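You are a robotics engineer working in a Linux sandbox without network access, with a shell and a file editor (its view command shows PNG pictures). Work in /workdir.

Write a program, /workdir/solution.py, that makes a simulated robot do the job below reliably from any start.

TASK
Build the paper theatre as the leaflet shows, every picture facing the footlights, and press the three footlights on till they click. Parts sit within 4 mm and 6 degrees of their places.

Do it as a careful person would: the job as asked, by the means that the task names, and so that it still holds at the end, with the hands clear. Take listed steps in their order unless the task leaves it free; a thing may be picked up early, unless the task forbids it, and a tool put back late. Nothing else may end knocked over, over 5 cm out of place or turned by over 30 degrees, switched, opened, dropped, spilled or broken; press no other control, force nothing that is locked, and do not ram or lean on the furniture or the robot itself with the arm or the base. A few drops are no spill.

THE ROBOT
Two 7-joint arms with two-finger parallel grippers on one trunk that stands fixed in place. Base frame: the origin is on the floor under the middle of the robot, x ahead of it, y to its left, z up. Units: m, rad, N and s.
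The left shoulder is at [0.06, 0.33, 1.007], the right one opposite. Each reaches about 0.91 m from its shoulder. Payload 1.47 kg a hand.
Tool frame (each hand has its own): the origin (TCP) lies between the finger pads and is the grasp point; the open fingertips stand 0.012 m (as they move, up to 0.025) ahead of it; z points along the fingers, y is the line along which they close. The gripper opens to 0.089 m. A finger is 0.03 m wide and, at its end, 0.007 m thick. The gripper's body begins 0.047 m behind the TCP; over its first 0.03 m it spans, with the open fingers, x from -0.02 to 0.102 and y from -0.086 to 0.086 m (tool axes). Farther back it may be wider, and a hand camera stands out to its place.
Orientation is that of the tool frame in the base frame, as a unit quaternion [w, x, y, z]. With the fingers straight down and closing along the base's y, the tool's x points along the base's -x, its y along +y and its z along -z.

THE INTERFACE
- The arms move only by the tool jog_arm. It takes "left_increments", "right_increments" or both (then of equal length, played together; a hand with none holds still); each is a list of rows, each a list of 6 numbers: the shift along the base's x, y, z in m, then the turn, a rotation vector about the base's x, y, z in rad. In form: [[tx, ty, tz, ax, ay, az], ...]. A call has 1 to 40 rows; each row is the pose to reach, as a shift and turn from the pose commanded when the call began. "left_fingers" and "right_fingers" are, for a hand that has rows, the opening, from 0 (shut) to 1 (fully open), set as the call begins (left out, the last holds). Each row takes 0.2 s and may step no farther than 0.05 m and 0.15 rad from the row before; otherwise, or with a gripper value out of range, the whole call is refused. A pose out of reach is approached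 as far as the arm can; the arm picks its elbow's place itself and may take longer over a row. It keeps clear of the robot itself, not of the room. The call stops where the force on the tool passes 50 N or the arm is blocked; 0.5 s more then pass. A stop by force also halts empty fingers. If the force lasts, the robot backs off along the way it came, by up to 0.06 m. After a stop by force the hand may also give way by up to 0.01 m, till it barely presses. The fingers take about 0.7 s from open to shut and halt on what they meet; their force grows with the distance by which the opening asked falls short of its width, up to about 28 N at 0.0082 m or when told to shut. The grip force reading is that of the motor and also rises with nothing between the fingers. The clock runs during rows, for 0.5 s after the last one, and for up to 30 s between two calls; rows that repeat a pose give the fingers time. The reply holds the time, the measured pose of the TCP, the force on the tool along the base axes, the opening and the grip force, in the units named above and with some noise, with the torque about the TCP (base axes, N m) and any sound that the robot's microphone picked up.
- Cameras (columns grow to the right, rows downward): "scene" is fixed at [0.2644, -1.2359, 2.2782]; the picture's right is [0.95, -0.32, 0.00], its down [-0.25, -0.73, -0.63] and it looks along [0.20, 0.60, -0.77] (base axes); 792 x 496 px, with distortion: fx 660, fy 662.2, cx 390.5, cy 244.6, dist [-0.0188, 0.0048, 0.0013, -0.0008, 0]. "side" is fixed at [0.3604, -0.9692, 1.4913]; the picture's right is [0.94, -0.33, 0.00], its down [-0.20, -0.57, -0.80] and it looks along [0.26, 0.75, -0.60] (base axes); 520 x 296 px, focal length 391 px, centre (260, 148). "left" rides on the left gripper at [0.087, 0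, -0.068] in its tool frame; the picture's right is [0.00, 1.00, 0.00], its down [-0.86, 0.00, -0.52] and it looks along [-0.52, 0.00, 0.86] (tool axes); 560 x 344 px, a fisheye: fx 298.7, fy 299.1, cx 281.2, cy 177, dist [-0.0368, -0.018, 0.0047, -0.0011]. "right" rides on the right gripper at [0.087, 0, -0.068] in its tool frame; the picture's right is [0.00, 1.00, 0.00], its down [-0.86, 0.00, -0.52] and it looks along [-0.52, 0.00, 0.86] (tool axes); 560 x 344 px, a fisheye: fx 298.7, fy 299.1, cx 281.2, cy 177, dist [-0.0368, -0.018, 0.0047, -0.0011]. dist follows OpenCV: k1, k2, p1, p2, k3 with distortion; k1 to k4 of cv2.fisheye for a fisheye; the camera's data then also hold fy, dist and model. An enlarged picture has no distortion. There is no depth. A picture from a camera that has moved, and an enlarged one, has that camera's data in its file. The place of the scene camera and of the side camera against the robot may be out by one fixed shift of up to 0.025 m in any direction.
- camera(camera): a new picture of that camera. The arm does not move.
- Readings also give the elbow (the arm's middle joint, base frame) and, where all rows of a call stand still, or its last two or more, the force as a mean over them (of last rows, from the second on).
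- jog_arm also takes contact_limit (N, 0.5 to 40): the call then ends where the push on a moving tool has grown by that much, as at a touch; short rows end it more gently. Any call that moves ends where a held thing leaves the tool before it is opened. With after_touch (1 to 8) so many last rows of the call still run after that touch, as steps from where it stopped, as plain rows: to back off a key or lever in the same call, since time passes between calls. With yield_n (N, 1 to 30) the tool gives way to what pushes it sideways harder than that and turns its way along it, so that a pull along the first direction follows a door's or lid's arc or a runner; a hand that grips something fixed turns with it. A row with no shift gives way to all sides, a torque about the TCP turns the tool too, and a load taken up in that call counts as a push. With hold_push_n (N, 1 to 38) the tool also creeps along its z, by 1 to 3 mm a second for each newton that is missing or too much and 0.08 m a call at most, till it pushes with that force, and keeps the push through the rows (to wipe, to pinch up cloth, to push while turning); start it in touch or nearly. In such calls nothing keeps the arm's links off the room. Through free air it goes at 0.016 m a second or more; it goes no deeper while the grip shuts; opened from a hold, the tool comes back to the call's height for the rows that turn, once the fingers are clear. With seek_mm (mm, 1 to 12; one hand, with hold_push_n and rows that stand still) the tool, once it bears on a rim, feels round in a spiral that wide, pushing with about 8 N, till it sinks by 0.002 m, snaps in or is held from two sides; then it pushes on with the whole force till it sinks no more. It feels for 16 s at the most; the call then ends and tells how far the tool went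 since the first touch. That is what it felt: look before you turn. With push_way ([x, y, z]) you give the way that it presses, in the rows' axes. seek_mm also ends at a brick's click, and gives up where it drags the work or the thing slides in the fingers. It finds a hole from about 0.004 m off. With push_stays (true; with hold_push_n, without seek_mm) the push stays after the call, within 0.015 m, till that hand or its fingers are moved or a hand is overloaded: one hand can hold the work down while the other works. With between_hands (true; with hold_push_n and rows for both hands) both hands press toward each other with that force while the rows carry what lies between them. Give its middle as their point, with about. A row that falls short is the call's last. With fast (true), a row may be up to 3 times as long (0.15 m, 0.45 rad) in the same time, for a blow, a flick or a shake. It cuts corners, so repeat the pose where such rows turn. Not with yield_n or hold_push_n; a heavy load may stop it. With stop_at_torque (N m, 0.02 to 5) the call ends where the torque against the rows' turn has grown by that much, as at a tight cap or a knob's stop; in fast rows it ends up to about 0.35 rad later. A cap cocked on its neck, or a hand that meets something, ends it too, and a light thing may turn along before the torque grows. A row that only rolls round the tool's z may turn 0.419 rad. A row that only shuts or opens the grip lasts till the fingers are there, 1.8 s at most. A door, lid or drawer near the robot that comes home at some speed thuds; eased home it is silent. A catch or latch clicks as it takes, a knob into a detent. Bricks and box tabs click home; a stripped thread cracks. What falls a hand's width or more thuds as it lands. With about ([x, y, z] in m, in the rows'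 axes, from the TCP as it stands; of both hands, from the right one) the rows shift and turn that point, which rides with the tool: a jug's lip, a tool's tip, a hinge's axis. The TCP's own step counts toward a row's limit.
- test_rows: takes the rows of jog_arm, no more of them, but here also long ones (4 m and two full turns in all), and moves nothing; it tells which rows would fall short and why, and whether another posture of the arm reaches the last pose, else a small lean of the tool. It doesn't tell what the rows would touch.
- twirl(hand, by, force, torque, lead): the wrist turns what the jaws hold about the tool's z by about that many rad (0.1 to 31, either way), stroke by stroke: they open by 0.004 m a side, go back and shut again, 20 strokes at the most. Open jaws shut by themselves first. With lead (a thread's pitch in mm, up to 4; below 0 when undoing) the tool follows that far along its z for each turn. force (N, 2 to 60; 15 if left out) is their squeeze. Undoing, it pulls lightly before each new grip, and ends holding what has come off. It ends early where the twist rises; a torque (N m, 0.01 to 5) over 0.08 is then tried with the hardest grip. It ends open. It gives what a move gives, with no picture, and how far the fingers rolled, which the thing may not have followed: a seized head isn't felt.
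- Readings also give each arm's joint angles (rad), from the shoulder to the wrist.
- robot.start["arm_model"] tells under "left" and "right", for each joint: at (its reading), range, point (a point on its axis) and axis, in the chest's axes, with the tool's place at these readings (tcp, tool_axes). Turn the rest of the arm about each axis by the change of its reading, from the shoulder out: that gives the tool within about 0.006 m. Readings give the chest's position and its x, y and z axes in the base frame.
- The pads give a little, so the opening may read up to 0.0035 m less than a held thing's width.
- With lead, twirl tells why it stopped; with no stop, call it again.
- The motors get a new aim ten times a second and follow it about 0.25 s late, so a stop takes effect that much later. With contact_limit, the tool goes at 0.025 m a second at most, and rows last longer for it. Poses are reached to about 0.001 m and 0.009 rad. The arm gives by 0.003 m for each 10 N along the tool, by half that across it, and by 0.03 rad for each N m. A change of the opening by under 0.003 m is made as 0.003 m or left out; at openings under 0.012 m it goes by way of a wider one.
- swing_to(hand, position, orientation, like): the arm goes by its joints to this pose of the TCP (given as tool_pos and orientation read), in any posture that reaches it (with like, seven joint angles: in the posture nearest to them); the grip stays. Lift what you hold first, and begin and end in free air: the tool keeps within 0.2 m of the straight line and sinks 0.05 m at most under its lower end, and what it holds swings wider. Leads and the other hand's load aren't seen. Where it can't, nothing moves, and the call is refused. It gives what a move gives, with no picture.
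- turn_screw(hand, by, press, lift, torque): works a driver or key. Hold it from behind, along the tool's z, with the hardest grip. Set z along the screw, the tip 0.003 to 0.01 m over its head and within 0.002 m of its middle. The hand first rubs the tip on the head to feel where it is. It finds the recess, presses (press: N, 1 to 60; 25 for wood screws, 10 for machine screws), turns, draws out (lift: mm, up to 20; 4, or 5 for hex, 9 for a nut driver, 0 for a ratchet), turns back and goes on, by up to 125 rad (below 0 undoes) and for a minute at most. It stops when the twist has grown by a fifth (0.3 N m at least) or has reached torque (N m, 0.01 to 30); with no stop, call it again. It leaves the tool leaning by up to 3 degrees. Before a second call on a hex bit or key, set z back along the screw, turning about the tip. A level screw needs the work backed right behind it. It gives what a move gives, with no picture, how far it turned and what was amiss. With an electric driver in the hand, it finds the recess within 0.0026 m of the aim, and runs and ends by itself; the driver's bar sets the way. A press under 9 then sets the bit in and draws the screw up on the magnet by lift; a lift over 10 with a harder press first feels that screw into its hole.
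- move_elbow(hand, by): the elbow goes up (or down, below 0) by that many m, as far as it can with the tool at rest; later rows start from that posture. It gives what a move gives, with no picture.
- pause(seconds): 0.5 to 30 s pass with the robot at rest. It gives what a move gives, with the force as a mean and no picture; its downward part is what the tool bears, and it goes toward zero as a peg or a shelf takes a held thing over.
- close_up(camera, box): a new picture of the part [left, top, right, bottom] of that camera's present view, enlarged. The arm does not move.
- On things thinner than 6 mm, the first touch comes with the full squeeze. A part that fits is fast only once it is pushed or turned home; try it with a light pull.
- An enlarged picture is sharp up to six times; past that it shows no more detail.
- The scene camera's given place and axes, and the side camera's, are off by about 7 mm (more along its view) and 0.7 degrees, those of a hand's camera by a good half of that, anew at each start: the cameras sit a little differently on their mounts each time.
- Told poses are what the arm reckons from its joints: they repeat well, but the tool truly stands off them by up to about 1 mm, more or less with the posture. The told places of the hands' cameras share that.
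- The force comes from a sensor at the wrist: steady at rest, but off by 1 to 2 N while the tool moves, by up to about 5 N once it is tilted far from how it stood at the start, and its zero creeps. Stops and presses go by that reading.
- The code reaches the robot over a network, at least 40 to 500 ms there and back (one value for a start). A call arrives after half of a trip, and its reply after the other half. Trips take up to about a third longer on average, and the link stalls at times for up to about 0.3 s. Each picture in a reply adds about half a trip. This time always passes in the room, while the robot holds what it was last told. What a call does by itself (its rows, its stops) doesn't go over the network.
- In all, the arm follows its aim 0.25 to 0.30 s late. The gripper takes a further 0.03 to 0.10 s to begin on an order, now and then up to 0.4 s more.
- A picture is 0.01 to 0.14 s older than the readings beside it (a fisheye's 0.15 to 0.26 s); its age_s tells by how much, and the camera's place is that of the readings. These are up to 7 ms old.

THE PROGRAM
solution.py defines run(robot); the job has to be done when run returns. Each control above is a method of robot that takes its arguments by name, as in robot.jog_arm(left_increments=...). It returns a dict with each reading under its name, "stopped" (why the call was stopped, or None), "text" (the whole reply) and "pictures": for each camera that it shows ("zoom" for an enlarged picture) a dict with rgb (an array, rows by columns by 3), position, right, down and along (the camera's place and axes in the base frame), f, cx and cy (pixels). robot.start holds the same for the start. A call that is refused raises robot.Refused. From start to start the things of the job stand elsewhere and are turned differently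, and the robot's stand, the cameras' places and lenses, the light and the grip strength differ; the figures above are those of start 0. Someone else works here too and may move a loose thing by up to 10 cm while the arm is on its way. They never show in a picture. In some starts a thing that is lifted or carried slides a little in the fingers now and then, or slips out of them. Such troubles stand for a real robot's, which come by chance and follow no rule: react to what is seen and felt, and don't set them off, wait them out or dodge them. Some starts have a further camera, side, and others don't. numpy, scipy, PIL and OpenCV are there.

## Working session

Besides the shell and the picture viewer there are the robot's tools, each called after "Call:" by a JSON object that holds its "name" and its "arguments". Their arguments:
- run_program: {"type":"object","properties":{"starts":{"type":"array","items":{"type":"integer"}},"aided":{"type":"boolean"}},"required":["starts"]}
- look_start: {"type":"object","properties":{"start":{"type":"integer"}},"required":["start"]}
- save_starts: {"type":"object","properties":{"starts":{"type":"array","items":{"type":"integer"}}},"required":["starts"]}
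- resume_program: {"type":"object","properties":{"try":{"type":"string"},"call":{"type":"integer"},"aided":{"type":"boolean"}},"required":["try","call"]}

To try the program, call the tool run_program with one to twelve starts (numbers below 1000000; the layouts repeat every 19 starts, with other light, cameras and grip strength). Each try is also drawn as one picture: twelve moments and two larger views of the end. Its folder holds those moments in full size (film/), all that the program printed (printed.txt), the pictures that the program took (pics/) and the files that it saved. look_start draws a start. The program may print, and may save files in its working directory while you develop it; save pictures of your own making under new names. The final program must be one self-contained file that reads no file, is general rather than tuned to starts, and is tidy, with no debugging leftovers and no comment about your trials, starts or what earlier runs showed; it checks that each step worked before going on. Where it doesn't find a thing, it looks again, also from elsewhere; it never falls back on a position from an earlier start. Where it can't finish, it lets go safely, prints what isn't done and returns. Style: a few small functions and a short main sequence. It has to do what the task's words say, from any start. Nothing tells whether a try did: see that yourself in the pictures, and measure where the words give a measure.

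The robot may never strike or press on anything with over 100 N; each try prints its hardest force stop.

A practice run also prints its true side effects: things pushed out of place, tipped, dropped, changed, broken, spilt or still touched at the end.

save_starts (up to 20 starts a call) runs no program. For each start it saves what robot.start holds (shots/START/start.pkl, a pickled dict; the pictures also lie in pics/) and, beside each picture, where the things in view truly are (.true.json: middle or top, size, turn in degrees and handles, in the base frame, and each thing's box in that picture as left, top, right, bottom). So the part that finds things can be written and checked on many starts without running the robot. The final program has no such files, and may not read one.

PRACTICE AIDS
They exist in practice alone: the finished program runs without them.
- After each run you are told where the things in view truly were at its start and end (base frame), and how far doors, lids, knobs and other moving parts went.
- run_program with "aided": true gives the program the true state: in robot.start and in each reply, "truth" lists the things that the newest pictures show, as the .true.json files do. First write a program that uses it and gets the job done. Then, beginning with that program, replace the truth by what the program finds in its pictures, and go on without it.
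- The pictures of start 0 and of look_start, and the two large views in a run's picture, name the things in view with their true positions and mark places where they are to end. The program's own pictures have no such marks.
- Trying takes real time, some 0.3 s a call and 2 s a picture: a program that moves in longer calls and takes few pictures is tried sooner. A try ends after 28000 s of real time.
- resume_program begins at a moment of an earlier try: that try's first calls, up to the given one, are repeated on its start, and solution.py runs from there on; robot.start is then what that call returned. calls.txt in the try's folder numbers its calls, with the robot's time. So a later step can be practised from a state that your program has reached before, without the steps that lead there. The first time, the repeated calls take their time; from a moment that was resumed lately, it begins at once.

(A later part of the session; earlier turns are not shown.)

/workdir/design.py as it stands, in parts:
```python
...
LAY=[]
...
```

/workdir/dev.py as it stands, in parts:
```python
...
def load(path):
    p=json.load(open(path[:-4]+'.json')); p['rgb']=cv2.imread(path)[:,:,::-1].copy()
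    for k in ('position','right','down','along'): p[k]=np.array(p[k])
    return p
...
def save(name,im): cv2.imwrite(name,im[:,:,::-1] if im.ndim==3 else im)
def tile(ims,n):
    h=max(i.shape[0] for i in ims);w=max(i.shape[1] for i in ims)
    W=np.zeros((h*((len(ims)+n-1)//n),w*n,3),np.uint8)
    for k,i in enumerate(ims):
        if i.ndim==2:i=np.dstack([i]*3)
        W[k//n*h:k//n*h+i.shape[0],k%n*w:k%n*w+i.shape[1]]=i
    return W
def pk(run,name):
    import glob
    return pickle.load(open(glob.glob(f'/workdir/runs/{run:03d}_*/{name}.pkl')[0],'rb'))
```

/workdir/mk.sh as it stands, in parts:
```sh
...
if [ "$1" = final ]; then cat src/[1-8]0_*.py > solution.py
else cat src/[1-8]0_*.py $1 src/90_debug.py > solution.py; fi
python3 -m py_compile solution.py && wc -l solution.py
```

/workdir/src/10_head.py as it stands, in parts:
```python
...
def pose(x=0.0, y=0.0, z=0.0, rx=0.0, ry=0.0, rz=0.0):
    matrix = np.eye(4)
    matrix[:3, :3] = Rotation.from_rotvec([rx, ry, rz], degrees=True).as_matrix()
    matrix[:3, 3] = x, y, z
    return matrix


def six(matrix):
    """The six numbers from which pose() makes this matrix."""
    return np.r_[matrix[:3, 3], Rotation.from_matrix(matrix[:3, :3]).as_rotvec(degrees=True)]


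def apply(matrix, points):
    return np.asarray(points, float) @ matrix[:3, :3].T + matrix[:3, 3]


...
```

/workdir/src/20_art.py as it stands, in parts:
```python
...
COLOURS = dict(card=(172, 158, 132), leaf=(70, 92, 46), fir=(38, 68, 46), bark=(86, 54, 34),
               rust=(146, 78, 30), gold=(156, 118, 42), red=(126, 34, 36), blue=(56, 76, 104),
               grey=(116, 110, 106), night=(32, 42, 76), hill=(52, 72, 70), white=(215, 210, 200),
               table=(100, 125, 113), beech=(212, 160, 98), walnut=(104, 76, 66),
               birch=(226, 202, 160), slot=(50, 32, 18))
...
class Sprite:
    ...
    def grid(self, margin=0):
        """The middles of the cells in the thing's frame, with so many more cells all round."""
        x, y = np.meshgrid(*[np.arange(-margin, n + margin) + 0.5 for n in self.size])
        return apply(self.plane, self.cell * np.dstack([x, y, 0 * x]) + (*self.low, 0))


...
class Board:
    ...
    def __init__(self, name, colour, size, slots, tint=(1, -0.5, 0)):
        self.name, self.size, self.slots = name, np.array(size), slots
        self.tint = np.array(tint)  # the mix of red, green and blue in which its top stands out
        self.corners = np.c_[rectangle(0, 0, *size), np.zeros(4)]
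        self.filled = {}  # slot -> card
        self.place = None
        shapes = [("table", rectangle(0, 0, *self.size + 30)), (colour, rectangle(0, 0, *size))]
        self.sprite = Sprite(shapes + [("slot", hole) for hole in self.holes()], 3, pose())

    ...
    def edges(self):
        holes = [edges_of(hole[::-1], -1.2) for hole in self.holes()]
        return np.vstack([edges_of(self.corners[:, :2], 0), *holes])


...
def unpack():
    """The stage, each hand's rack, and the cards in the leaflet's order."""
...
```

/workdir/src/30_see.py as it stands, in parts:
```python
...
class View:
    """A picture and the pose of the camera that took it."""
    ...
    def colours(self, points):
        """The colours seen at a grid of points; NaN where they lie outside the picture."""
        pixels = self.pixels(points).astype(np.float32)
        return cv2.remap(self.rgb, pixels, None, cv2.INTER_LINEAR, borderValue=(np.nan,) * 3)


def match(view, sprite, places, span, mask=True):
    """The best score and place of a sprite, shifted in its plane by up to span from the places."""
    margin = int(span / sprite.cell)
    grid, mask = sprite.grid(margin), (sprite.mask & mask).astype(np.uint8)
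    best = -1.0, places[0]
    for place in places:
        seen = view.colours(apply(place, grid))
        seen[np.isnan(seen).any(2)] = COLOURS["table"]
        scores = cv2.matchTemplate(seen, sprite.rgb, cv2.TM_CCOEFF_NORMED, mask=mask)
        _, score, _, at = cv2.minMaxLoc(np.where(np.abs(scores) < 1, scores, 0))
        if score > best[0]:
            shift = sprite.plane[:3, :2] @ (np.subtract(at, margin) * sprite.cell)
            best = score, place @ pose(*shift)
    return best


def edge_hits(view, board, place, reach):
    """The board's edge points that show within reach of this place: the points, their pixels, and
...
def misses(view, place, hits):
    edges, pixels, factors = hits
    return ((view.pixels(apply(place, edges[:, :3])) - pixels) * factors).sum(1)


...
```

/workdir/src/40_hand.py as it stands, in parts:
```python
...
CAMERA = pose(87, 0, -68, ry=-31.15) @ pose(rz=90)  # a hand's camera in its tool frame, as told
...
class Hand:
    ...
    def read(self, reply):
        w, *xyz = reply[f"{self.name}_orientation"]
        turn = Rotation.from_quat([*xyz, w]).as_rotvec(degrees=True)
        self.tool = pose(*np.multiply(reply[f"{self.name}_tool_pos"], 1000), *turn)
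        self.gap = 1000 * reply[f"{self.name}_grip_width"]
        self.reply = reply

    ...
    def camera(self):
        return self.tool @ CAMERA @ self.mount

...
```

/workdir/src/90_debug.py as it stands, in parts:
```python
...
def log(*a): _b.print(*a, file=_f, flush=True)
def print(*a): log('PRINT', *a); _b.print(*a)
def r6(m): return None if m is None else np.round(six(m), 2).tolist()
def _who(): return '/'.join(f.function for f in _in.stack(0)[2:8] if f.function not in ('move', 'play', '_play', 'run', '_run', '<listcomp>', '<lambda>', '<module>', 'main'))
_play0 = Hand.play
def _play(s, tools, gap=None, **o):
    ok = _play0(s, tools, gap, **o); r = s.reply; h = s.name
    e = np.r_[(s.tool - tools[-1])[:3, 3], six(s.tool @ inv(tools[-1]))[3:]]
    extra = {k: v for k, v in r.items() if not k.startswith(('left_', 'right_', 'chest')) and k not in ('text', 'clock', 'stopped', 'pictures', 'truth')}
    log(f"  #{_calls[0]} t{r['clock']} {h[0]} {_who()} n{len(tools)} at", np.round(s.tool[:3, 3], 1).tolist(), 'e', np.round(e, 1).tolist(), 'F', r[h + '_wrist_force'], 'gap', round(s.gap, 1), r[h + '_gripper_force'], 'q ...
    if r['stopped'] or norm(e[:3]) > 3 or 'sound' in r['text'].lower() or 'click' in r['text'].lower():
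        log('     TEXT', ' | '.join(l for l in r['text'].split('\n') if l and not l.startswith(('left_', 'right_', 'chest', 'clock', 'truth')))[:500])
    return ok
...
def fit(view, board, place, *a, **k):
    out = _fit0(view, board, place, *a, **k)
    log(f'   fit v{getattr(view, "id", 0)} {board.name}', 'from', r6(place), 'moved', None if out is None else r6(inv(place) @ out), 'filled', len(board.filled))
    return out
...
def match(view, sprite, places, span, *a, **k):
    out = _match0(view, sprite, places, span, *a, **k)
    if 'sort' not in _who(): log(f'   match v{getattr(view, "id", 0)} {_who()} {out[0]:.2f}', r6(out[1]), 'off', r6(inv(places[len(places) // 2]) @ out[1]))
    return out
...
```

```bash
cd /workdir; cat runs/009_start0/log.txt | cut -c1-230; grep -v "#" runs/009_start7/log.txt | cut -c1-200;  grep -v "#" runs/009_start4/log.txt | cut -c1-200
cat >> dev.py <<'E'
import glob, types
def sol():
    m=types.ModuleType('sol'); import sys; sys.modules['sol']=m
    exec(''.join(open(f).read() for f in sorted(glob.glob('/workdir/src/[1-8]0_*.py'))),m.__dict__); return m
S=sol()
def V(run,start,n):
    d=pickle.load(open(glob.glob(f'/workdir/runs/{run:03d}_*t{start}/v{n}.pkl')[0],'rb'))
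    d['picture']['rgb']=cv2.imdecode(d['picture']['rgb'],1); v=S.View(d['picture'],d['camera']); v.d=d; v.id=n; return v
def show(run,start,ns,cols=3,k=1):
    ims=[]
    for n in ns:
        im=V(run,start,n).picture['rgb'].copy(); cv2.putText(im,str(n),(4,18),0,0.6,(255,255,0),2); ims.append(cv2.resize(im,None,fx=k,fy=k,interpolation=cv2.INTER_AREA))
    save('/workdir/v/a.png',tile(ims,cols))
r6=lambda m:None if m is None else np.round(S.six(m),2).tolist()
E
python3 -c "
from dev import *
show(9,0,range(1,11),4,0.7)"
```

```text
1.5 [0.464, -0.379, 0.035, 2.162, -0.061, 1.307, -2.194] None [-0.25, 0.01, -0.28, -0.05, -0.06, 0.13]
8.1 [0.347, -0.543, -0.173, 2.285, -0.147, 1.326, -2.482] None [0.17, 0.36, -0.01, 0.07, 0.05, -0.16]
  #3 view 1 l _run_code/_run_module_as_main (344, 560)
   match v1 search/_run_code/_run_module_as_main 0.38 [371.0, 256.07, 760.0, 0.0, 0.0, -90.0] off [-135.0, -279.0, 0.0, 0.0, 0.0, 0.0]
   match v1 search/_run_code/_run_module_as_main 0.38 [373.89, 252.97, 760.0, -0.0, -0.0, -92.0] off [-3.1, -2.89, 0.0, 0.0, 0.0, 178.0]
   match v1 search/_run_code/_run_module_as_main 0.54 [692.0, -142.93, 770.0, 0.0, 0.0, -90.0] off [264.0, 42.0, 0.0, 0.0, 0.0, 0.0]
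   match v1 search/_run_code/_run_module_as_main 0.74 [692.0, -142.93, 770.0, 0.0, 0.0, 90.0] off [0.0, 0.0, 0.0, 0.0, 0.0, 0.0]
  #4 view 2 r _run_code/_run_module_as_main (344, 560)
   match v2 search/_run_code/_run_module_as_main 0.52 [746.0, -137.63, 760.0, 0.0, 0.0, -90.0] off [-123.0, 96.0, 0.0, 0.0, 0.0, 0.0]
   match v2 search/_run_code/_run_module_as_main 0.52 [746.0, -137.63, 760.0, -0.0, -0.0, -91.0] off [0.0, 0.0, 0.0, 0.0, 0.0, 179.0]
   match v2 search/_run_code/_run_module_as_main 0.48 [704.0, -140.63, 770.0, 0.0, 0.0, -90.0] off [-120.0, 54.0, 0.0, 0.0, 0.0, 0.0]
   match v2 search/_run_code/_run_module_as_main 0.69 [703.95, -143.63, 770.0, 0.0, 0.0, 89.0] off [-3.0, 0.05, 0.0, 0.0, 0.0, -1.0]
  #5 t22.8 l aim/_run_code n15 at [606.4, -138.9, 966.8] e [-0.7, -0.2, -1.0, 0.1, 0.1, 0.3] F [0.5, 0.2, -0.3] gap 88.7 0.0 q [0.6, 0.8, 0.2, 0.9, -0.1, 1.3, -2.1]  {"left joints allow a turn about the tool's z of": [1.047, -5.41
  #6 t24.1 l fingers/_run_code/_run_module_as_main n2 at [606.4, -138.8, 967.5] e [0.0, 0.1, 0.7, -0.1, -0.0, 0.1] F [0.4, 0.2, -0.2] gap 88.7 0.0 q [0.6, 0.8, 0.2, 0.9, -0.1, 1.3, -2.1]  {"left joints allow a turn about the tool'
  #7 view 3 l _run_code/_run_module_as_main (560, 560)
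   fit v3 stage from [703.95, -143.63, 770.0, 0.0, 0.0, 89.0] moved None filled 0
  #8 t29.3 l aim/_run_code n17 at [691.8, -97.9, 985.4] e [0.4, -0.3, 0.3, -0.2, -0.2, -0.2] F [0.7, -0.1, 0.1] gap 88.7 0.1 q [0.4, 0.9, 0.2, 0.8, 0.4, 1.1, -1.2]  {"left joints allow a turn about the tool's z of": [1.92, -4.363]
  #9 t30.6 l fingers/_run_code/_run_module_as_main n2 at [691.9, -97.9, 985.3] e [0.1, 0.0, -0.1, 0.2, 0.0, 0.0] F [0.7, -0.2, 0.1] gap 88.7 0.1 q [0.4, 0.9, 0.2, 0.8, 0.4, 1.1, -1.2]  {"left joints allow a turn about the tool's z
  #10 view 4 l _run_code/_run_module_as_main (560, 560)
   fit v4 stage from [703.95, -143.63, 770.0, 0.0, 0.0, 89.0] moved [-2.07, -3.43, -3.5, 0.03, -1.07, 1.26] filled 0
  #11 t35.9 l aim/_run_code n17 at [689.3, -132.3, 989.9] e [-0.2, 0.7, 0.3, 0.0, -0.3, -0.1] F [0.5, 0.6, -0.2] gap 88.7 0.1 q [0.8, 0.9, -0.3, 0.9, 0.1, 1.0, 0.2]  {"left joints allow a turn about the tool's z of": [3.491, -3.14
  #12 t37.4 l fingers/_run_code/_run_module_as_main n2 at [689.3, -132.4, 989.7] e [0.0, -0.1, -0.2, 0.0, -0.0, -0.1] F [0.4, 0.7, 0.2] gap 88.7 0.2 q [0.8, 0.9, -0.3, 0.9, 0.1, 1.0, 0.2]  {"left joints allow a turn about the tool
  #13 view 5 l _run_code/_run_module_as_main (560, 560)
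   fit v5 stage from [703.95, -143.63, 770.0, 0.0, 0.0, 89.0] moved [-4.05, -2.72, -3.05, 0.15, -0.25, 1.22] filled 0
  #14 t42.4 l aim/_run_code n17 at [650.3, -158.9, 983.5] e [0.1, -0.1, 0.4, 0.2, 0.2, 0.1] F [0.6, 0.4, 0.4] gap 88.7 0.0 q [0.7, 0.9, -0.0, 0.9, 0.1, 1.1, -1.0]  {"left joints allow a turn about the tool's z of": [2.269, -4.189]
  #15 t43.8 l fingers/_run_code/_run_module_as_main n2 at [650.4, -158.8, 983.0] e [0.1, 0.1, -0.5, 0.1, -0.1, 0.1] F [0.6, 0.3, 0.0] gap 88.7 0.0 q [0.7, 0.9, -0.0, 0.9, 0.1, 1.1, -1.0]  {"left joints allow a turn about the tool'
  #16 view 6 l _run_code/_run_module_as_main (560, 560)
   fit v6 stage from [703.95, -143.63, 770.0, 0.0, 0.0, 89.0] moved [-0.76, -3.15, -3.29, -0.01, -0.08, 1.26] filled 0
  #17 t48.9 l _run_code/_run_module_as_main n17 at [400.4, 159.5, 1059.9] e [0.2, -0.6, -0.4, 0.1, 0.1, 0.1] F [-0.2, 0.7, 0.2] gap 88.7 0.0 q [0.6, -0.4, -0.0, 2.2, -0.1, 1.3, -2.2]  {"left joints allow a turn about the tool's z 
  #18 t51.6 r aim/_run_code n9 at [640.1, -121.3, 979.1] e [-0.8, -0.6, -0.8, 0.0, 0.1, -0.1] F [0.4, 0.3, 0.2] gap 88.7 0.1 q [0.4, 0.6, -0.1, 1.2, 0.1, 1.4, -2.5]  {"right joints allow a turn about the tool's z of": [5.934, -0.6
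  #19 t53.0 r fingers/_run_code/_run_module_as_main n2 at [640.1, -121.4, 979.8] e [0.0, -0.1, 0.7, -0.0, -0.0, -0.0] F [0.1, 0.0, 0.1] gap 88.7 0.0 q [0.4, 0.6, -0.1, 1.2, 0.1, 1.4, -2.5]  {"right joints allow a turn about the to
  #20 view 7 r _run_code/_run_module_as_main (560, 560)
   fit v7 stage from [703.95, -143.63, 770.0, 0.0, 0.0, 89.0] moved [-1.96, 11.98, 9.88, -0.32, -0.02, 0.73] filled 0
  #21 t58.2 r aim/_run_code n17 at [704.9, -182.7, 987.0] e [1.0, 0.2, 0.2, -0.3, -0.1, -0.1] F [-0.2, 0.3, 0.0] gap 88.7 0.1 q [0.1, 0.6, -0.1, 1.2, 0.6, 1.4, -1.7]  {"right joints allow a turn about the tool's z of": [4.887, -1.
  #22 t59.6 r fingers/_run_code/_run_module_as_main n2 at [705.0, -182.5, 986.8] e [0.1, 0.2, -0.2, 0.0, -0.0, 0.0] F [-0.2, 0.2, 0.0] gap 88.7 0.1 q [0.1, 0.6, -0.1, 1.2, 0.6, 1.4, -1.7]  {"right joints allow a turn about the too
  #23 view 8 r _run_code/_run_module_as_main (560, 560)
   fit v8 stage from [703.95, -143.63, 770.0, 0.0, 0.0, 89.0] moved [6.04, 1.61, -25.16, 0.01, 0.13, 0.72] filled 0
  #24 t64.8 r aim/_run_code n17 at [702.8, -144.2, 990.5] e [-0.2, -0.1, 0.2, 0.4, -0.1, -0.0] F [0.2, -0.2, 0.5] gap 88.7 0.1 q [0.6, 0.4, -0.4, 1.6, 0.3, 0.8, -0.4]  {"right joints allow a turn about the tool's z of": [3.665, -2
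  #25 t66.3 r fingers/_run_code/_run_module_as_main n2 at [702.8, -144.3, 990.6] e [0.0, -0.1, 0.1, -0.0, 0.0, 0.0] F [0.1, -0.2, 0.4] gap 88.7 0.1 q [0.6, 0.4, -0.4, 1.6, 0.3, 0.8, -0.4]  {"right joints allow a turn about the too
  #26 view 9 r _run_code/_run_module_as_main (560, 560)
   fit v9 stage from [703.95, -143.63, 770.0, 0.0, 0.0, 89.0] moved [4.08, 8.7, -23.99, 0.15, 0.15, 0.69] filled 0
  #27 t71.5 r aim/_run_code n17 at [701.4, -88.4, 983.3] e [0.4, 0.1, -0.0, -0.2, -0.1, 0.2] F [-0.1, 0.0, 0.2] gap 88.7 0.1 q [0.4, 0.8, -0.2, 0.8, 0.2, 1.5, -1.3]  {"right joints allow a turn about the tool's z of": [4.538, -1.9
  #28 t73.0 r fingers/_run_code/_run_module_as_main n2 at [701.4, -88.4, 983.3] e [0.0, 0.0, 0.0, 0.0, 0.0, -0.2] F [-0.1, -0.1, 0.2] gap 88.7 0.1 q [0.4, 0.8, -0.2, 0.8, 0.2, 1.5, -1.3]  {"right joints allow a turn about the tool
  #29 view 10 r _run_code/_run_module_as_main (560, 560)
   fit v10 stage from [703.95, -143.63, 770.0, 0.0, 0.0, 89.0] moved [-3.52, 7.43, -7.78, -17.06, 0.14, 0.77] filled 0
  #30 t78.1 r _run_code/_run_module_as_main n17 at [399.1, -299.6, 1059.6] e [-0.9, 0.0, -0.4, 0.1, -0.0, -0.1] F [-0.1, 0.1, 0.4] gap 88.7 0.1 q [0.4, -0.6, -0.2, 2.3, -0.2, 1.3, -2.4]  {"right joints allow a turn about the tool'
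real 91 cpu 11
6.0 [0.471, -0.382, 0.03, 2.166, -0.065, 1.304, -2.192] None [0.16, 0.18, 0.29, -0.02, -0.18, 0.13]
12.3 [0.347, -0.545, -0.175, 2.285, -0.148, 1.325, -2.484] None [-0.27, -0.1, -0.08, 0.05, -0.06, -0.16]
   match v1 search/_run_code/_run_module_as_main 0.36 [928.91, 280.07, 760.0, 0.0, 0.0, -84.0] off [-159.02, 278.91, 0.0, 0.0, 0.0, 6.0]
   match v1 search/_run_code/_run_module_as_main 0.36 [931.88, 280.49, 760.0, 0.0, 0.0, 98.0] off [0.1, -3.0, 0.0, 0.0, 0.0, 2.0]
   match v1 search/_run_code/_run_module_as_main 0.72 [663.8, -10.23, 770.0, -0.0, -0.0, -174.0] off [131.28, 13.8, 0.0, 0.0, 0.0, -84.0]
   match v1 search/_run_code/_run_module_as_main 0.72 [663.8, -10.23, 770.0, -0.0, -0.0, -174.0] off [0.0, 0.0, 0.0, -0.0, -0.0, -180.0]
   match v2 search/_run_code/_run_module_as_main 0.50 [670.29, -23.79, 760.0, -0.0, -0.0, -174.0] off [-237.42, 20.29, 0.0, 0.0, 0.0, -84.0]
   match v2 search/_run_code/_run_module_as_main 0.50 [670.29, -23.79, 760.0, -0.0, -0.0, -175.0] off [0.0, -0.0, 0.0, 0.0, 0.0, 179.0]
   match v2 search/_run_code/_run_module_as_main 0.69 [652.87, -1.48, 770.0, -0.0, -0.0, -174.0] off [-259.72, 2.87, 0.0, 0.0, 0.0, -84.0]
   match v2 search/_run_code/_run_module_as_main 0.70 [652.87, -1.48, 770.0, -0.0, -0.0, -173.0] off [0.0, 0.0, 0.0, -0.0, -0.0, -179.0]
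   fit v3 stage from [652.87, -1.48, 770.0, -0.0, -0.0, -173.0] moved [-3.6, 4.08, 7.56, 0.21, 0.01, -0.53] filled 0
   fit v4 stage from [652.87, -1.48, 770.0, -0.0, -0.0, -173.0] moved [-6.65, 2.15, 8.04, -0.02, 0.21, -0.37] filled 0
   fit v5 stage from [652.87, -1.48, 770.0, -0.0, -0.0, -173.0] moved [-6.59, 3.21, 8.09, -0.35, -0.02, -0.44] filled 0
   fit v6 stage from [652.87, -1.48, 770.0, -0.0, -0.0, -173.0] moved [-5.99, 5.37, 7.86, -0.07, 0.16, -0.52] filled 0
   fit v7 stage from [652.87, -1.48, 770.0, -0.0, -0.0, -173.0] moved [-2.53, 0.98, 2.43, 0.19, -0.11, 0.05] filled 0
   fit v8 stage from [652.87, -1.48, 770.0, -0.0, -0.0, -173.0] moved [-6.95, 0.41, 4.52, 0.03, -0.06, 0.05] filled 0
   fit v9 stage from [652.87, -1.48, 770.0, -0.0, -0.0, -173.0] moved [-9.8, 2.31, 4.13, 0.02, -0.11, 0.05] filled 0
   fit v10 stage from [652.87, -1.48, 770.0, -0.0, -0.0, -173.0] moved [-6.9, -0.8, 3.03, 0.11, -0.21, 0.03] filled 0
real 86 cpu 11
1.4 [0.421, -0.384, 0.072, 2.166, -0.045, 1.304, -2.201] None [0.49, 0.34, -0.14, 0.07, -0.15, -0.32]
7.5 [0.353, -0.541, -0.182, 2.283, -0.145, 1.326, -2.484] None [-0.11, 0.27, -0.19, -0.24, 0.24, -0.14]
   match v1 search/_run_code/_run_module_as_main 0.39 [381.0, 230.26, 760.0, -0.0, -0.0, -96.0] off [-109.72, -269.0, 0.0, 0.0, 0.0, -6.0]
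   match v1 search/_run_code/_run_module_as_main 0.39 [378.21, 233.46, 760.0, -0.0, -0.0, -94.0] off [2.89, 3.1, 0.0, -0.0, -0.0, -178.0]
   match v1 search/_run_code/_run_module_as_main 0.65 [712.45, -186.62, 770.0, 0.0, 0.0, -84.0] off [307.15, 62.45, 0.0, 0.0, 0.0, 6.0]
   match v1 search/_run_code/_run_module_as_main 0.66 [712.45, -186.62, 770.0, 0.0, 0.0, -85.0] off [0.0, -0.0, 0.0, 0.0, 0.0, 179.0]
   match v2 search/_run_code/_run_module_as_main 0.44 [602.0, -483.23, 760.0, 0.0, 0.0, -90.0] off [222.0, -48.0, 0.0, 0.0, 0.0, 0.0]
   match v2 search/_run_code/_run_module_as_main 0.46 [602.16, -486.23, 760.0, 0.0, 0.0, -87.0] off [-3.0, -0.16, 0.0, -0.0, -0.0, -177.0]
   match v2 search/_run_code/_run_module_as_main 0.63 [715.02, -191.05, 770.0, 0.0, 0.0, -84.0] off [-70.18, 65.02, 0.0, 0.0, 0.0, 6.0]
   match v2 search/_run_code/_run_module_as_main 0.63 [715.02, -191.05, 770.0, 0.0, 0.0, -85.0] off [0.0, 0.0, 0.0, 0.0, 0.0, 179.0]
   fit v3 stage from [715.02, -191.05, 770.0, 0.0, 0.0, -85.0] moved [-4.99, -1.26, 2.03, -0.27, -0.2, 0.19] filled 0
   fit v4 stage from [715.02, -191.05, 770.0, 0.0, 0.0, -85.0] moved [-8.87, -2.62, -0.61, -0.02, -0.36, 0.3] filled 0
   fit v5 stage from [715.02, -191.05, 770.0, 0.0, 0.0, -85.0] moved None filled 0
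   fit v6 stage from [715.02, -191.05, 770.0, 0.0, 0.0, -85.0] moved [-9.25, -2.43, 0.41, -0.05, -0.33, 0.24] filled 0
   fit v7 stage from [715.02, -191.05, 770.0, 0.0, 0.0, -85.0] moved [-2.26, 4.51, -3.79, 0.28, -0.36, 0.53] filled 0
   fit v8 stage from [715.02, -191.05, 770.0, 0.0, 0.0, -85.0] moved [1.77, -4.72, -8.27, -0.12, -0.51, 0.55] filled 0
   fit v9 stage from [715.02, -191.05, 770.0, 0.0, 0.0, -85.0] moved None filled 0
   fit v10 stage from [715.02, -191.05, 770.0, 0.0, 0.0, -85.0] moved [4.48, -5.11, -4.42, -0.23, -0.58, 0.55] filled 0
real 84 cpu 12
```

View /workdir/v/a.png

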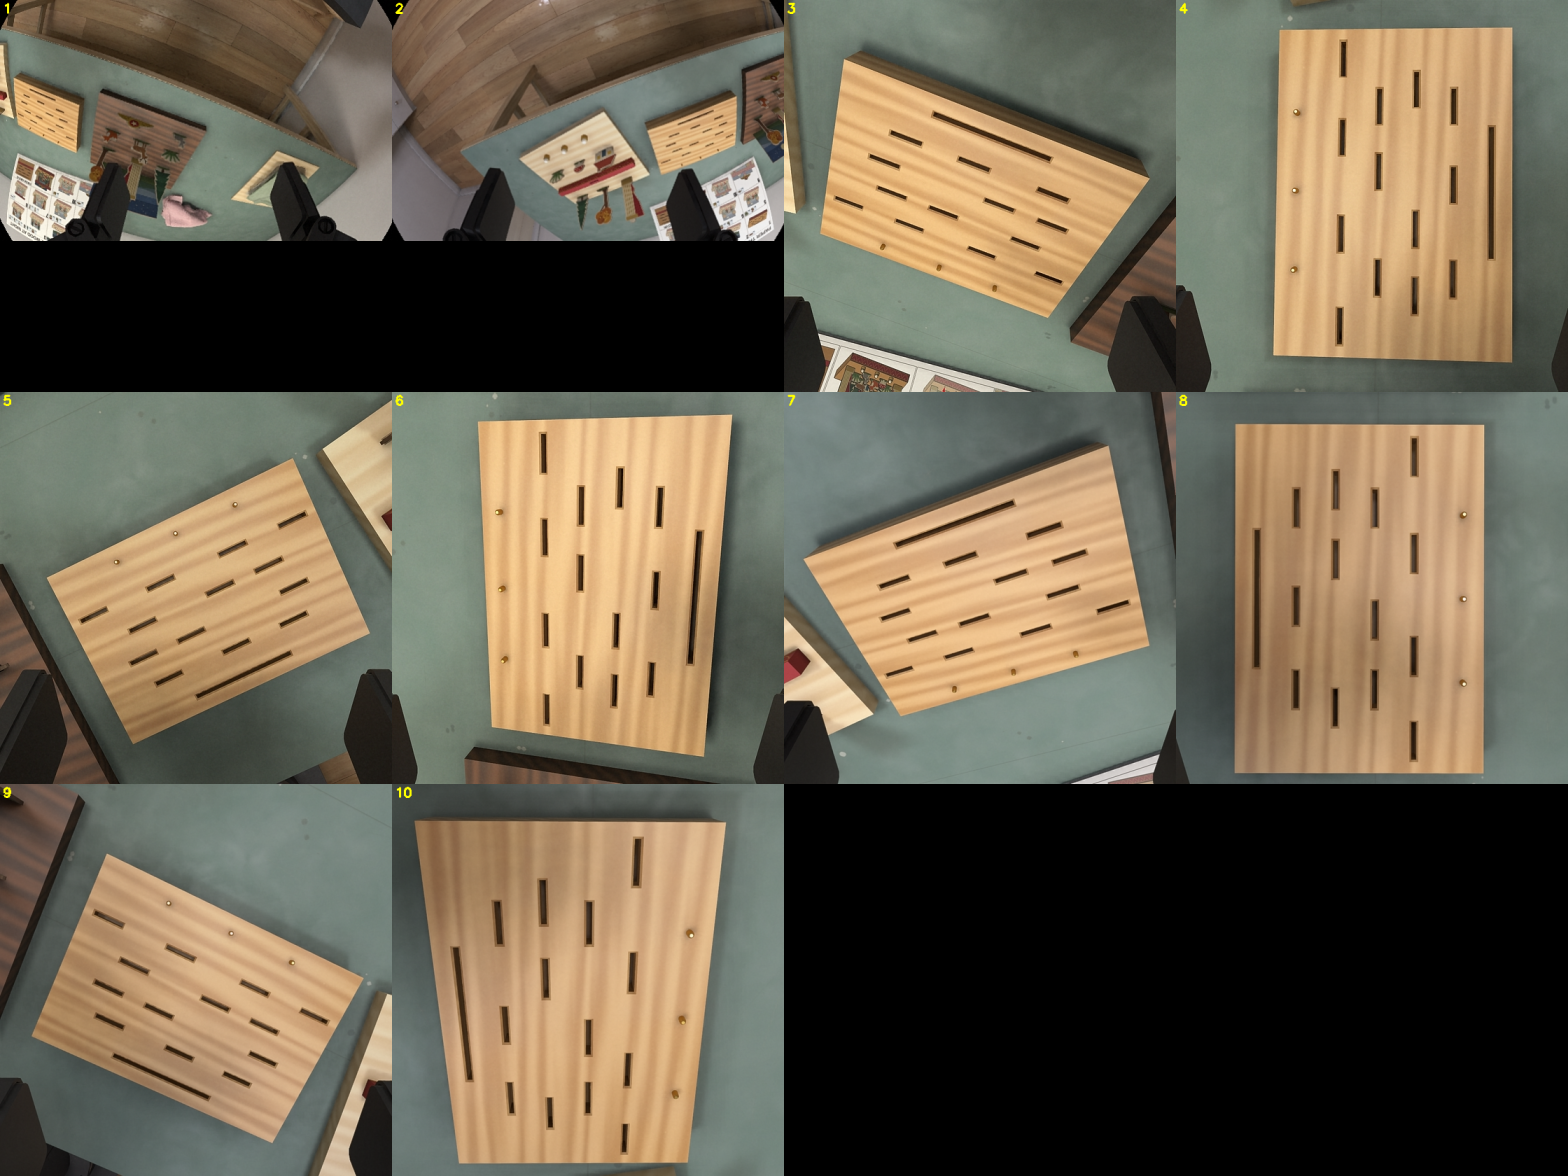

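```bash
cd /workdir && python3 - <<'E'
s=open('src/90_debug.py').read()
s=s.replace("'<module>', 'main'))","'<module>', 'main', '_run_code', '_run_module_as_main', 'build', 'attempt'))").replace("k.startswith(('left_', 'right_', 'chest'))","k.startswith(('left', 'right', 'chest'))").replace("l.startswith(('left_', 'right_', ","l.startswith(('left_', 'right_', 'left joints', 'right joints', ")
open('src/90_debug.py','w').write(s)
E
cat > /tmp/a.py <<'E'
from dev import *
import time
stage,racks,cards=S.unpack()
for st,(x,y,a) in ((0,(693,-146,90)),(7,(660,-4,-173)),(4,(710,-186,-85))):
    T=S.pose(x,y,770,rz=a)
    for n in range(3,11):
        v=V(9,st,n)
        sc,p=S.match(v,stage.sprite,[T@S.pose(z=z,rz=t) for z in range(-30,31,6) for t in (-2,-1,0,1,2)],40)
        q=S.fit(v,stage,p,range(6))
        if q is not None:
            h=S.edge_hits(v,stage,q,1); m=S.misses(v,q,h)
            print(st,n,round(sc,2),r6(S.inv(T)@p),r6(S.inv(T)@q),len(m),len(stage.edges()),np.round(np.percentile(abs(m),[50,90]),2))
        else: print(st,n,sc,None)
E
python3 -c "exec(open('/tmp/a.py').read())"
```

```text
0 3 0.82 [3.0, 0.0, 0.0, 0.0, 0.0, 0.0] [1.99, -1.59, -2.72, -0.19, -0.03, 0.24] 456 456 [0.05 0.12]
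0 4 0.79 [0.0, 3.0, -6.0, 0.0, 0.0, 0.0] [0.82, 1.99, -3.81, -0.05, -0.14, 0.26] 456 456 [0.05 0.21]
0 5 0.82 [-3.0, 3.0, -6.0, 0.0, 0.0, 0.0] [-1.68, 2.73, -3.05, 0.23, -0.08, 0.21] 456 456 [0.05 0.24]
0 6 0.79 [0.0, 3.0, 0.0, 0.0, 0.0, 0.0] [1.44, 1.71, -3.51, -0.03, -0.21, 0.28] 456 456 [0.06 0.18]
0 7 0.83 [0.0, 0.0, 6.0, 0.0, 0.0, 0.0] [0.61, 1.06, 9.88, -0.32, -0.02, -0.27] 456 456 [0.04 0.11]
0 8 0.77 [-3.05, -2.95, 12.0, 0.0, 0.0, -1.0] [-3.34, -1.52, 9.05, 0.06, 0.28, -0.29] 456 456 [0.05 0.29]
0 9 0.81 [-3.0, 0.0, 12.0, 0.0, 0.0, 0.0] [-3.02, 0.05, 10.02, 0.21, 0.19, -0.3] 456 456 [0.06 0.28]
0 10 0.75 [0.0, -3.0, 12.0, 0.0, 0.0, 0.0] [0.46, -1.49, 9.97, -0.23, 0.37, -0.28] 456 456 [0.05 0.14]
7 3 0.81 [3.0, -0.05, 6.0, 0.0, 0.0, -1.0] [3.17, 0.71, 7.56, 0.2, 0.0, -0.53] 455 456 [0.05 0.23]
7 4 0.79 [0.0, 0.0, 6.0, 0.0, 0.0, 0.0] [0.12, -1.21, 8.04, -0.02, 0.22, -0.37] 456 456 [0.04 0.21]
7 5 0.81 [0.0, 0.0, 6.0, 0.0, 0.0, -1.0] [0.19, -0.16, 8.09, -0.35, -0.02, -0.44] 456 456 [0.06 0.36]
7 6 0.72 [0.0, 0.0, 6.0, 0.0, 0.0, -1.0] [0.79, 2.01, 7.86, -0.06, 0.16, -0.52] 456 456 [0.06 0.2 ]
7 7 0.78 [6.0, -3.0, 6.0, 0.0, 0.0, 0.0] [4.24, -2.39, 2.43, 0.19, -0.11, 0.05] 456 456 [0.06 0.15]
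7 8 0.71 [0.0, -3.0, 6.0, 0.0, 0.0, 0.0] [-0.18, -2.96, 4.52, 0.03, -0.05, 0.05] 456 456 [0.07 0.37]
7 9 0.75 [-3.0, 0.0, 0.0, 0.0, 0.0, 0.0] [-3.03, -1.05, 4.14, 0.01, -0.11, 0.05] 456 456 [0.06 0.2 ]
7 10 0.76 [0.0, -3.0, 0.0, 0.0, 0.0, 0.0] [-0.13, -4.17, 3.03, 0.11, -0.21, 0.03] 456 456 [0.04 0.14]
4 3 0.75 [0.0, 3.0, 0.0, 0.0, 0.0, 0.0] [0.48, 3.31, 2.03, -0.27, -0.2, 0.18] 456 456 [0.09 0.24]
4 4 0.85 [-3.0, 3.0, -6.0, 0.0, 0.0, 0.0] [-3.41, 1.94, -0.61, -0.03, -0.37, 0.29] 456 456 [0.06 0.19]
4 5 0.82 [-3.0, -3.0, 0.0, 0.0, 0.0, 0.0] [-4.23, -2.07, -0.34, 0.12, -0.25, 0.38] 456 456 [0.08 0.26]
4 6 0.8 [-3.0, 3.0, 0.0, 0.0, 0.0, 0.0] [-3.78, 2.13, 0.41, -0.05, -0.33, 0.24] 456 456 [0.07 0.17]
4 7 0.82 [2.84, 9.05, -6.0, 0.0, 0.0, 1.0] [3.21, 9.07, -3.8, 0.28, -0.36, 0.53] 456 456 [0.04 0.12]
4 8 0.83 [6.0, 0.0, -12.0, 0.0, 0.0, 0.0] [7.24, -0.16, -8.27, -0.12, -0.51, 0.55] 456 456 [0.06 0.24]
4 9 0.81 [3.16, -8.95, -6.0, 0.0, 0.0, 1.0] [4.21, -8.35, -6.53, -0.59, -0.25, 0.56] 446 456 [0.05 0.32]
4 10 0.81 [12.0, 0.0, -6.0, 0.0, 0.0, 0.0] [9.94, -0.55, -4.42, -0.23, -0.57, 0.55] 456 456 [0.06 0.14]
```

```bash
cd /workdir && cat > /tmp/a.py <<'E'
from dev import *
from scipy.optimize import least_squares
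stage,racks,cards=S.unpack()
ims=[]
for st,(x,y,a) in ((0,(693,-146,90)),(7,(660,-4,-173)),(4,(710,-186,-85))):
    T=S.pose(x,y,770,rz=a)
    for w,ns in ((1,range(3,7)),(2,range(7,11))):
        obs=[]
        for n in ns:
            v=V(9,st,n)
            sc,p=S.match(v,stage.sprite,[T@S.pose(z=z,rz=t) for z in range(-30,31,6) for t in (-2,0,2)],40)
            q=S.fit(v,stage,p,range(6)); obs.append((v,S.edge_hits(v,stage,q,1),q))
        def res(x): return np.concatenate([S.misses(v,v.camera@S.inv(v.camera@S.pose(*x[:6]))@T@S.pose(*x[6:9],rz=x[9]),h) for v,h,q in obs])
        r=least_squares(res,np.zeros(10),loss='soft_l1',f_scale=0.3)
        def res2(x): return np.concatenate([(S.apply(v.camera@S.pose(*x[:6])@S.inv(v.camera)@q,stage.corners)-S.apply(T@S.pose(*x[6:9],rz=x[9]),stage.corners)).ravel() for v,h,q in obs])
        r2=least_squares(res2,np.zeros(10))
        print(st,w,np.round(r.x,2),round(r.fun.std(),2));print('   ',np.round(r2.x,2),round(abs(r2.fun).max(),2))
        v=V(9,st,w); v.camera=S.CAMERA@S.pose(*r2.x[:6])
        yy,zz=np.meshgrid(np.arange(38,58,0.1),np.arange(20,-8,-0.1))
        for sg in (1,-1):
            im=np.clip(v.colours(np.dstack([0*yy+15,sg*yy,zz]))*1.8,0,255).astype(np.uint8); im[::4,64]=(255,255,0); im[80,::4]=(255,255,0); ims.append(im)
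save('v/a.png',tile(ims,6))
E
python3 -c "exec(open('/tmp/a.py').read())"
```

```text
0 1 [-2.14 -0.65 -1.9   0.18  0.04 -0.21 -0.73  0.2  -1.65  0.45] 0.14
    [-2.16 -0.52 -2.03  0.19  0.02  0.01 -0.6   0.14 -1.48  0.22] 0.38
0 2 [-0.91 -0.33  7.96  0.36 -0.09 -0.08 -1.19 -0.18  1.56 -0.24] 0.17
    [-1.38 -0.69  8.42  0.31 -0.   -0.34 -1.2  -0.2   1.14  0.03] 0.69
7 1 [-1.55 -0.78  7.75  0.05  0.33 -0.28  0.61 -0.18  0.22 -0.12] 0.16
    [-1.01 -0.73  7.83  0.06  0.23 -0.08  0.54 -0.16  0.18 -0.33] 0.38
7 2 [ 0.13  2.51  3.69 -0.06 -0.09  0.6   0.65 -0.12  0.81 -0.55] 0.17
    [-0.35  3.22  3.78  0.05  0.02  0.43  0.49 -0.06  0.73 -0.36] 0.41
4 1 [ 2.2  -4.69 -1.84 -0.31 -0.    0.14 -0.73 -0.57  1.24  0.19] 0.14
    [ 2.55 -4.42 -2.01 -0.29 -0.06  0.32 -0.9  -0.57  1.46  0.01] 0.55
4 2 [-0.82 -4.24 -8.58  0.51 -0.07  0.36 -0.04 -0.81  0.38  0.18] 0.16
    [-1.06 -4.07 -8.32  0.55 -0.03  0.37 -0.06 -0.77  0.16  0.18] 0.42
```

View /workdir/v/a.png

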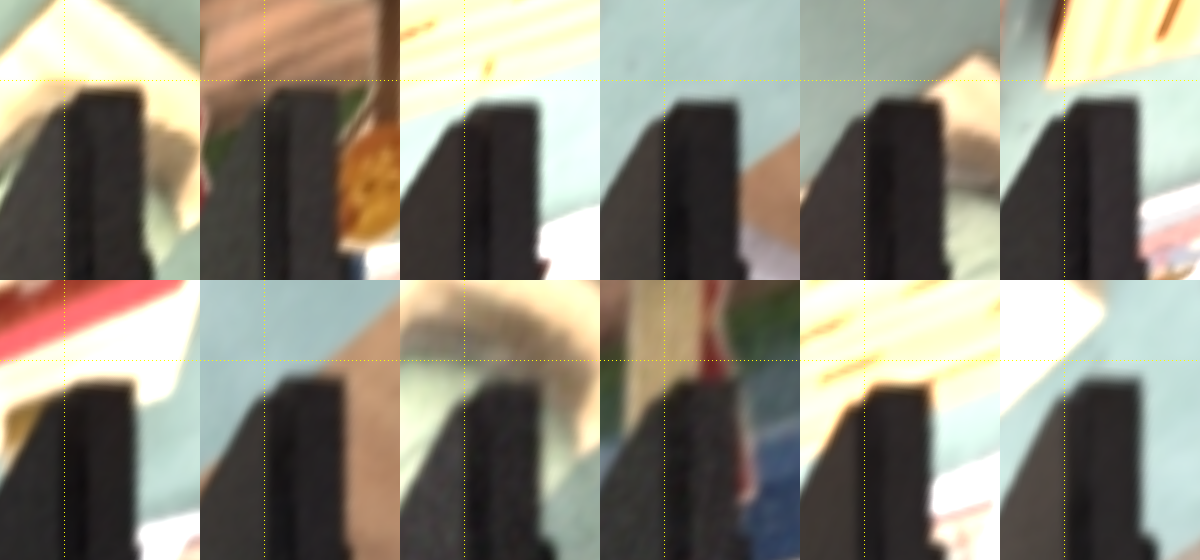

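```bash
cd /workdir && cat > /tmp/a.py <<'E'
from dev import *
from design import LAY
import time
stage,racks,cards=S.unpack()
def feat(rgb,k):
    r,g,b=np.log(np.moveaxis(rgb,-1,0)+10)
    return np.dstack([np.tanh((r-g+0.05)/0.12),k*(r+g)/2]).astype(np.float32)
def match(view,sp,places,span,k):
    m=int(span/sp.cell); grid=sp.grid(m); best=-1,None; T=feat(sp.rgb,k)
    for place in places:
        seen=view.colours(S.apply(place,grid)); seen[np.isnan(seen).any(2)]=S.COLOURS['grey']
        sc=cv2.matchTemplate(feat(seen,k),T,cv2.TM_CCOEFF_NORMED,mask=sp.mask.astype(np.uint8))
        _,s,_,at=cv2.minMaxLoc(np.where(abs(sc)<1,sc,0))
        if s>best[0]: best=s,place@S.pose(*(np.subtract(at,m)*sp.cell))
    return best
for k in (1,2):
  for st,(x,y,a) in ((0,(693,-146,90)),(7,(660,-4,-173)),(4,(710,-186,-85))):
    for n,h in ((1,'left'),(2,'right')):
        v=V(9,st,n); o=[]
        for b,T,rng in ((racks[h],LAY[st][h[0].upper()],range(-120,-59,6)),(stage,S.pose(x,y,770,rz=a),range(-180,0,6))):
            s,p=match(v,b.sprite,[S.pose(650,v.camera[1,3],T[2,3],rz=t) for t in rng],420,k)
            o+=[round(s,2),np.round(np.array(r6(S.inv(T)@p))[[0,1,5]])]
        print(k,st,h,*o)
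E
python3 -c "exec(open('/tmp/a.py').read())"
```

```text
1 0 left 0.62 [ -2. -15.   0.] 0.57 [   9.   -2. -180.]
1 0 right 0.65 [-289.   64.  -10.] 0.62 [   5.  -17. -180.]
1 7 left 0.6 [  1. -17.  -2.] 0.63 [-9.  7. -1.]
1 7 right 0.64 [ -2. -16.  -2.] 0.57 [ 1.  6. -1.]
1 4 left 0.63 [  0. -16.   0.] 0.55 [-469.  241.  -77.]
1 4 right 0.61 [ 2. -5.  3.] 0.59 [5. 8. 1.]
2 0 left 0.47 [ -2. -15.   0.] 0.51 [   6.   -2. -180.]
2 0 right 0.53 [-287.   73.  -10.] 0.54 [   2.  -17. -180.]
2 7 left 0.46 [  1. -17.  -2.] 0.6 [-6.  7. -1.]
2 7 right 0.48 [ -2. -13.  -2.] 0.54 [ 4. -3. -1.]
2 4 left 0.49 [  0. -16.   0.] 0.49 [1. 5. 1.]
2 4 right 0.46 [2. 1. 3.] 0.52 [5. 5. 1.]
```

```bash
cd /workdir && python3 - <<'E'
s=open('src/30_see.py').read()
s=s.replace('''def match(view''','''def features(rgb):
    """What pictures are compared by: red against the table's green, yellow against blue, light."""
    red, green, blue = np.log(np.moveaxis(rgb, -1, 0) + 20)
    return np.dstack([0.5 * np.tanh((red - green + 0.05) / 0.15), green - blue, (red + green) / 2])


def match(view''')
s=s.replace('''COLOURS["table"]
        scores = cv2.matchTemplate(seen, sprite.rgb, cv2''','''COLOURS["grey"]
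        scores = cv2.matchTemplate(features(seen), sought, cv2''')
s=s.replace('''    best = -1.0, places[0]
''','''    sought, best = features(sprite.rgb), (-1.0, places[0])
''')
open('src/30_see.py','w').write(s)
s=open('src/20_art.py').read()
s=s.replace("self.size + 30","self.size + 44")
open('src/20_art.py','w').write(s)
E
cat > /tmp/a.py <<'E'
from dev import *
from design import LAY
stage,racks,cards=S.unpack()
fix=pickle.load(open('cal11.pkl','rb'))[0]
def view(n,h):
    p=pk(8,n); T=np.eye(4); T[:3,:3]=np.c_[p['right'],p['down'],p['along']]; T[:3,3]=1000*np.array(p['position']); return S.View(p,T@fix[h])
for h,H in (('left','L'),('right','R')):
    r=racks[h]; T=LAY[11][H]
    for n in ('rack%s2'%H,'rack'+H):
        v=view(n,h); s,p=S.match(v,r.sprite,[T@S.pose(5,9,rz=t) for t in range(-6,7,2)],40); q=S.fit(v,r,p); print(n,round(s,2),r6(S.inv(T)@p),r6(q))
    for c in cards:
        if c.hand==h:
            o=sorted([(*S.match(v,c.sprite,[q@S.pose(*sl,rx=a) for a in (-2,0,2)],4),sl) for sl in r.slots],key=lambda t:-t[0])
            print('  ',c.name,o[0][2],round(o[0][0],2),round(o[1][0],2),r6(S.inv(q@S.pose(*o[0][2]))@o[0][1]))
for st,(x,y,a) in ((0,(693,-146,90)),(7,(660,-4,-173)),(4,(710,-186,-85))):
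    for n,h in ((1,'left'),(2,'right')):
        v=V(9,st,n); o=[]
        for b,T,rng,Y in ((racks[h],LAY[st][h[0].upper()],range(-120,-59,6),y+(280 if n==1 else -280)),(stage,S.pose(x,y,770,rz=a),range(-180,180,6),-100)):
            s,p=S.match(v,b.sprite,[S.pose(650,Y,T[2,3],rz=t) for t in rng],220)
            o+=[round(s,2),np.round(np.array(r6(S.inv(T)@p))[[0,1,5]])]
        print(st,h,*o)
E
time python3 -c "exec(open('/tmp/a.py').read())"
```

```text
rackL2 0.57 [-1.0, -6.0, 0.0, 0.0, 0.0, -0.0] [634.03, 232.57, 760.0, -0.0, -0.0, -94.03]
rackL 0.49 [-1.0, -6.0, 0.0, 0.0, 0.0, -0.0] [633.6, 232.91, 760.0, -0.0, -0.0, -94.06]
   backdrop (0, 95) 0.42 0.12 [-0.0, 0.0, -3.5, 0.0, 0.0, -0.0]
   left pine (-75, 35) 0.83 0.05 [0.0, 0.0, -1.0, 0.0, 0.0, -0.0]
   deer (0, -30) 0.61 0.26 [0.5, 0.0, -0.5, 0.0, 0.0, -0.0]
   right oak (75, 35) 0.81 0.16 [0.0, 0.0, 0.0, 2.0, -0.0, -0.0]
   fox (75, -30) 0.63 0.33 [-0.0, -0.05, -1.5, -2.0, 0.0, -0.0]
   left fern (-75, -30) 0.72 0.26 [0.5, 0.0, 0.0, 2.0, -0.0, -0.0]
   hare (75, 35) 0.48 0.4 [2.0, 0.0, 0.0, 2.0, -0.0, -0.0]
   left pillar (-5, 35) 0.8 0.22 [0.5, 0.0, 0.0, 2.0, -0.0, -0.0]
   crest (30, -85) 0.7 0.11 [0.0, 0.0, 0.0, 0.0, 0.0, -0.0]
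rackR2 0.68 [-1.0, 0.0, 0.0, 0.0, 0.0, 0.0] [635.25, -315.1, 760.0, -0.0, -0.0, -91.84]
rackR 0.56 [2.0, 0.0, 0.0, 0.0, 0.0, 0.0] [634.29, -315.63, 760.0, -0.0, -0.0, -91.94]
   cottage (-70, -32.5) 0.9 0.16 [0.5, -0.0, 2.0, 0.0, 0.0, -0.0]
   right pine (80, 92.5) 0.85 0.28 [-1.0, 0.0, 1.5, 0.0, 0.0, -0.0]
   left oak (10, 92.5) 0.83 0.15 [-0.5, 0.05, 1.5, -2.0, 0.0, -0.0]
   right fern (70, -32.5) 0.78 0.33 [-1.5, -0.12, 3.5, 2.0, -0.0, -0.0]
   toadstool (0, -32.5) 0.67 0.39 [-0.5, -0.0, 2.5, 0.0, 0.0, -0.0]
   right pillar (-65, 92.5) 0.84 0.2 [0.5, 0.0, 2.0, 0.0, 0.0, -0.0]
0 left 0.53 [ -3. -15.   0.] 0.65 [4. 1. 0.]
0 right 0.49 [ 5. -1. -4.] 0.68 [  4. -11.   0.]
7 left 0.52 [ -1. -17.  -2.] 0.68 [-4.  8. -1.]
7 right 0.55 [ -3. -10.  -2.] 0.61 [ 8. -2. -1.]
4 left 0.53 [ -0. -13.   0.] 0.57 [-2.  3.  1.]
4 right 0.56 [ 3.  4. -3.] 0.57 [4. 6. 1.]
real	0m20.390s
user	0m20.621s
sys	0m0.403s
```

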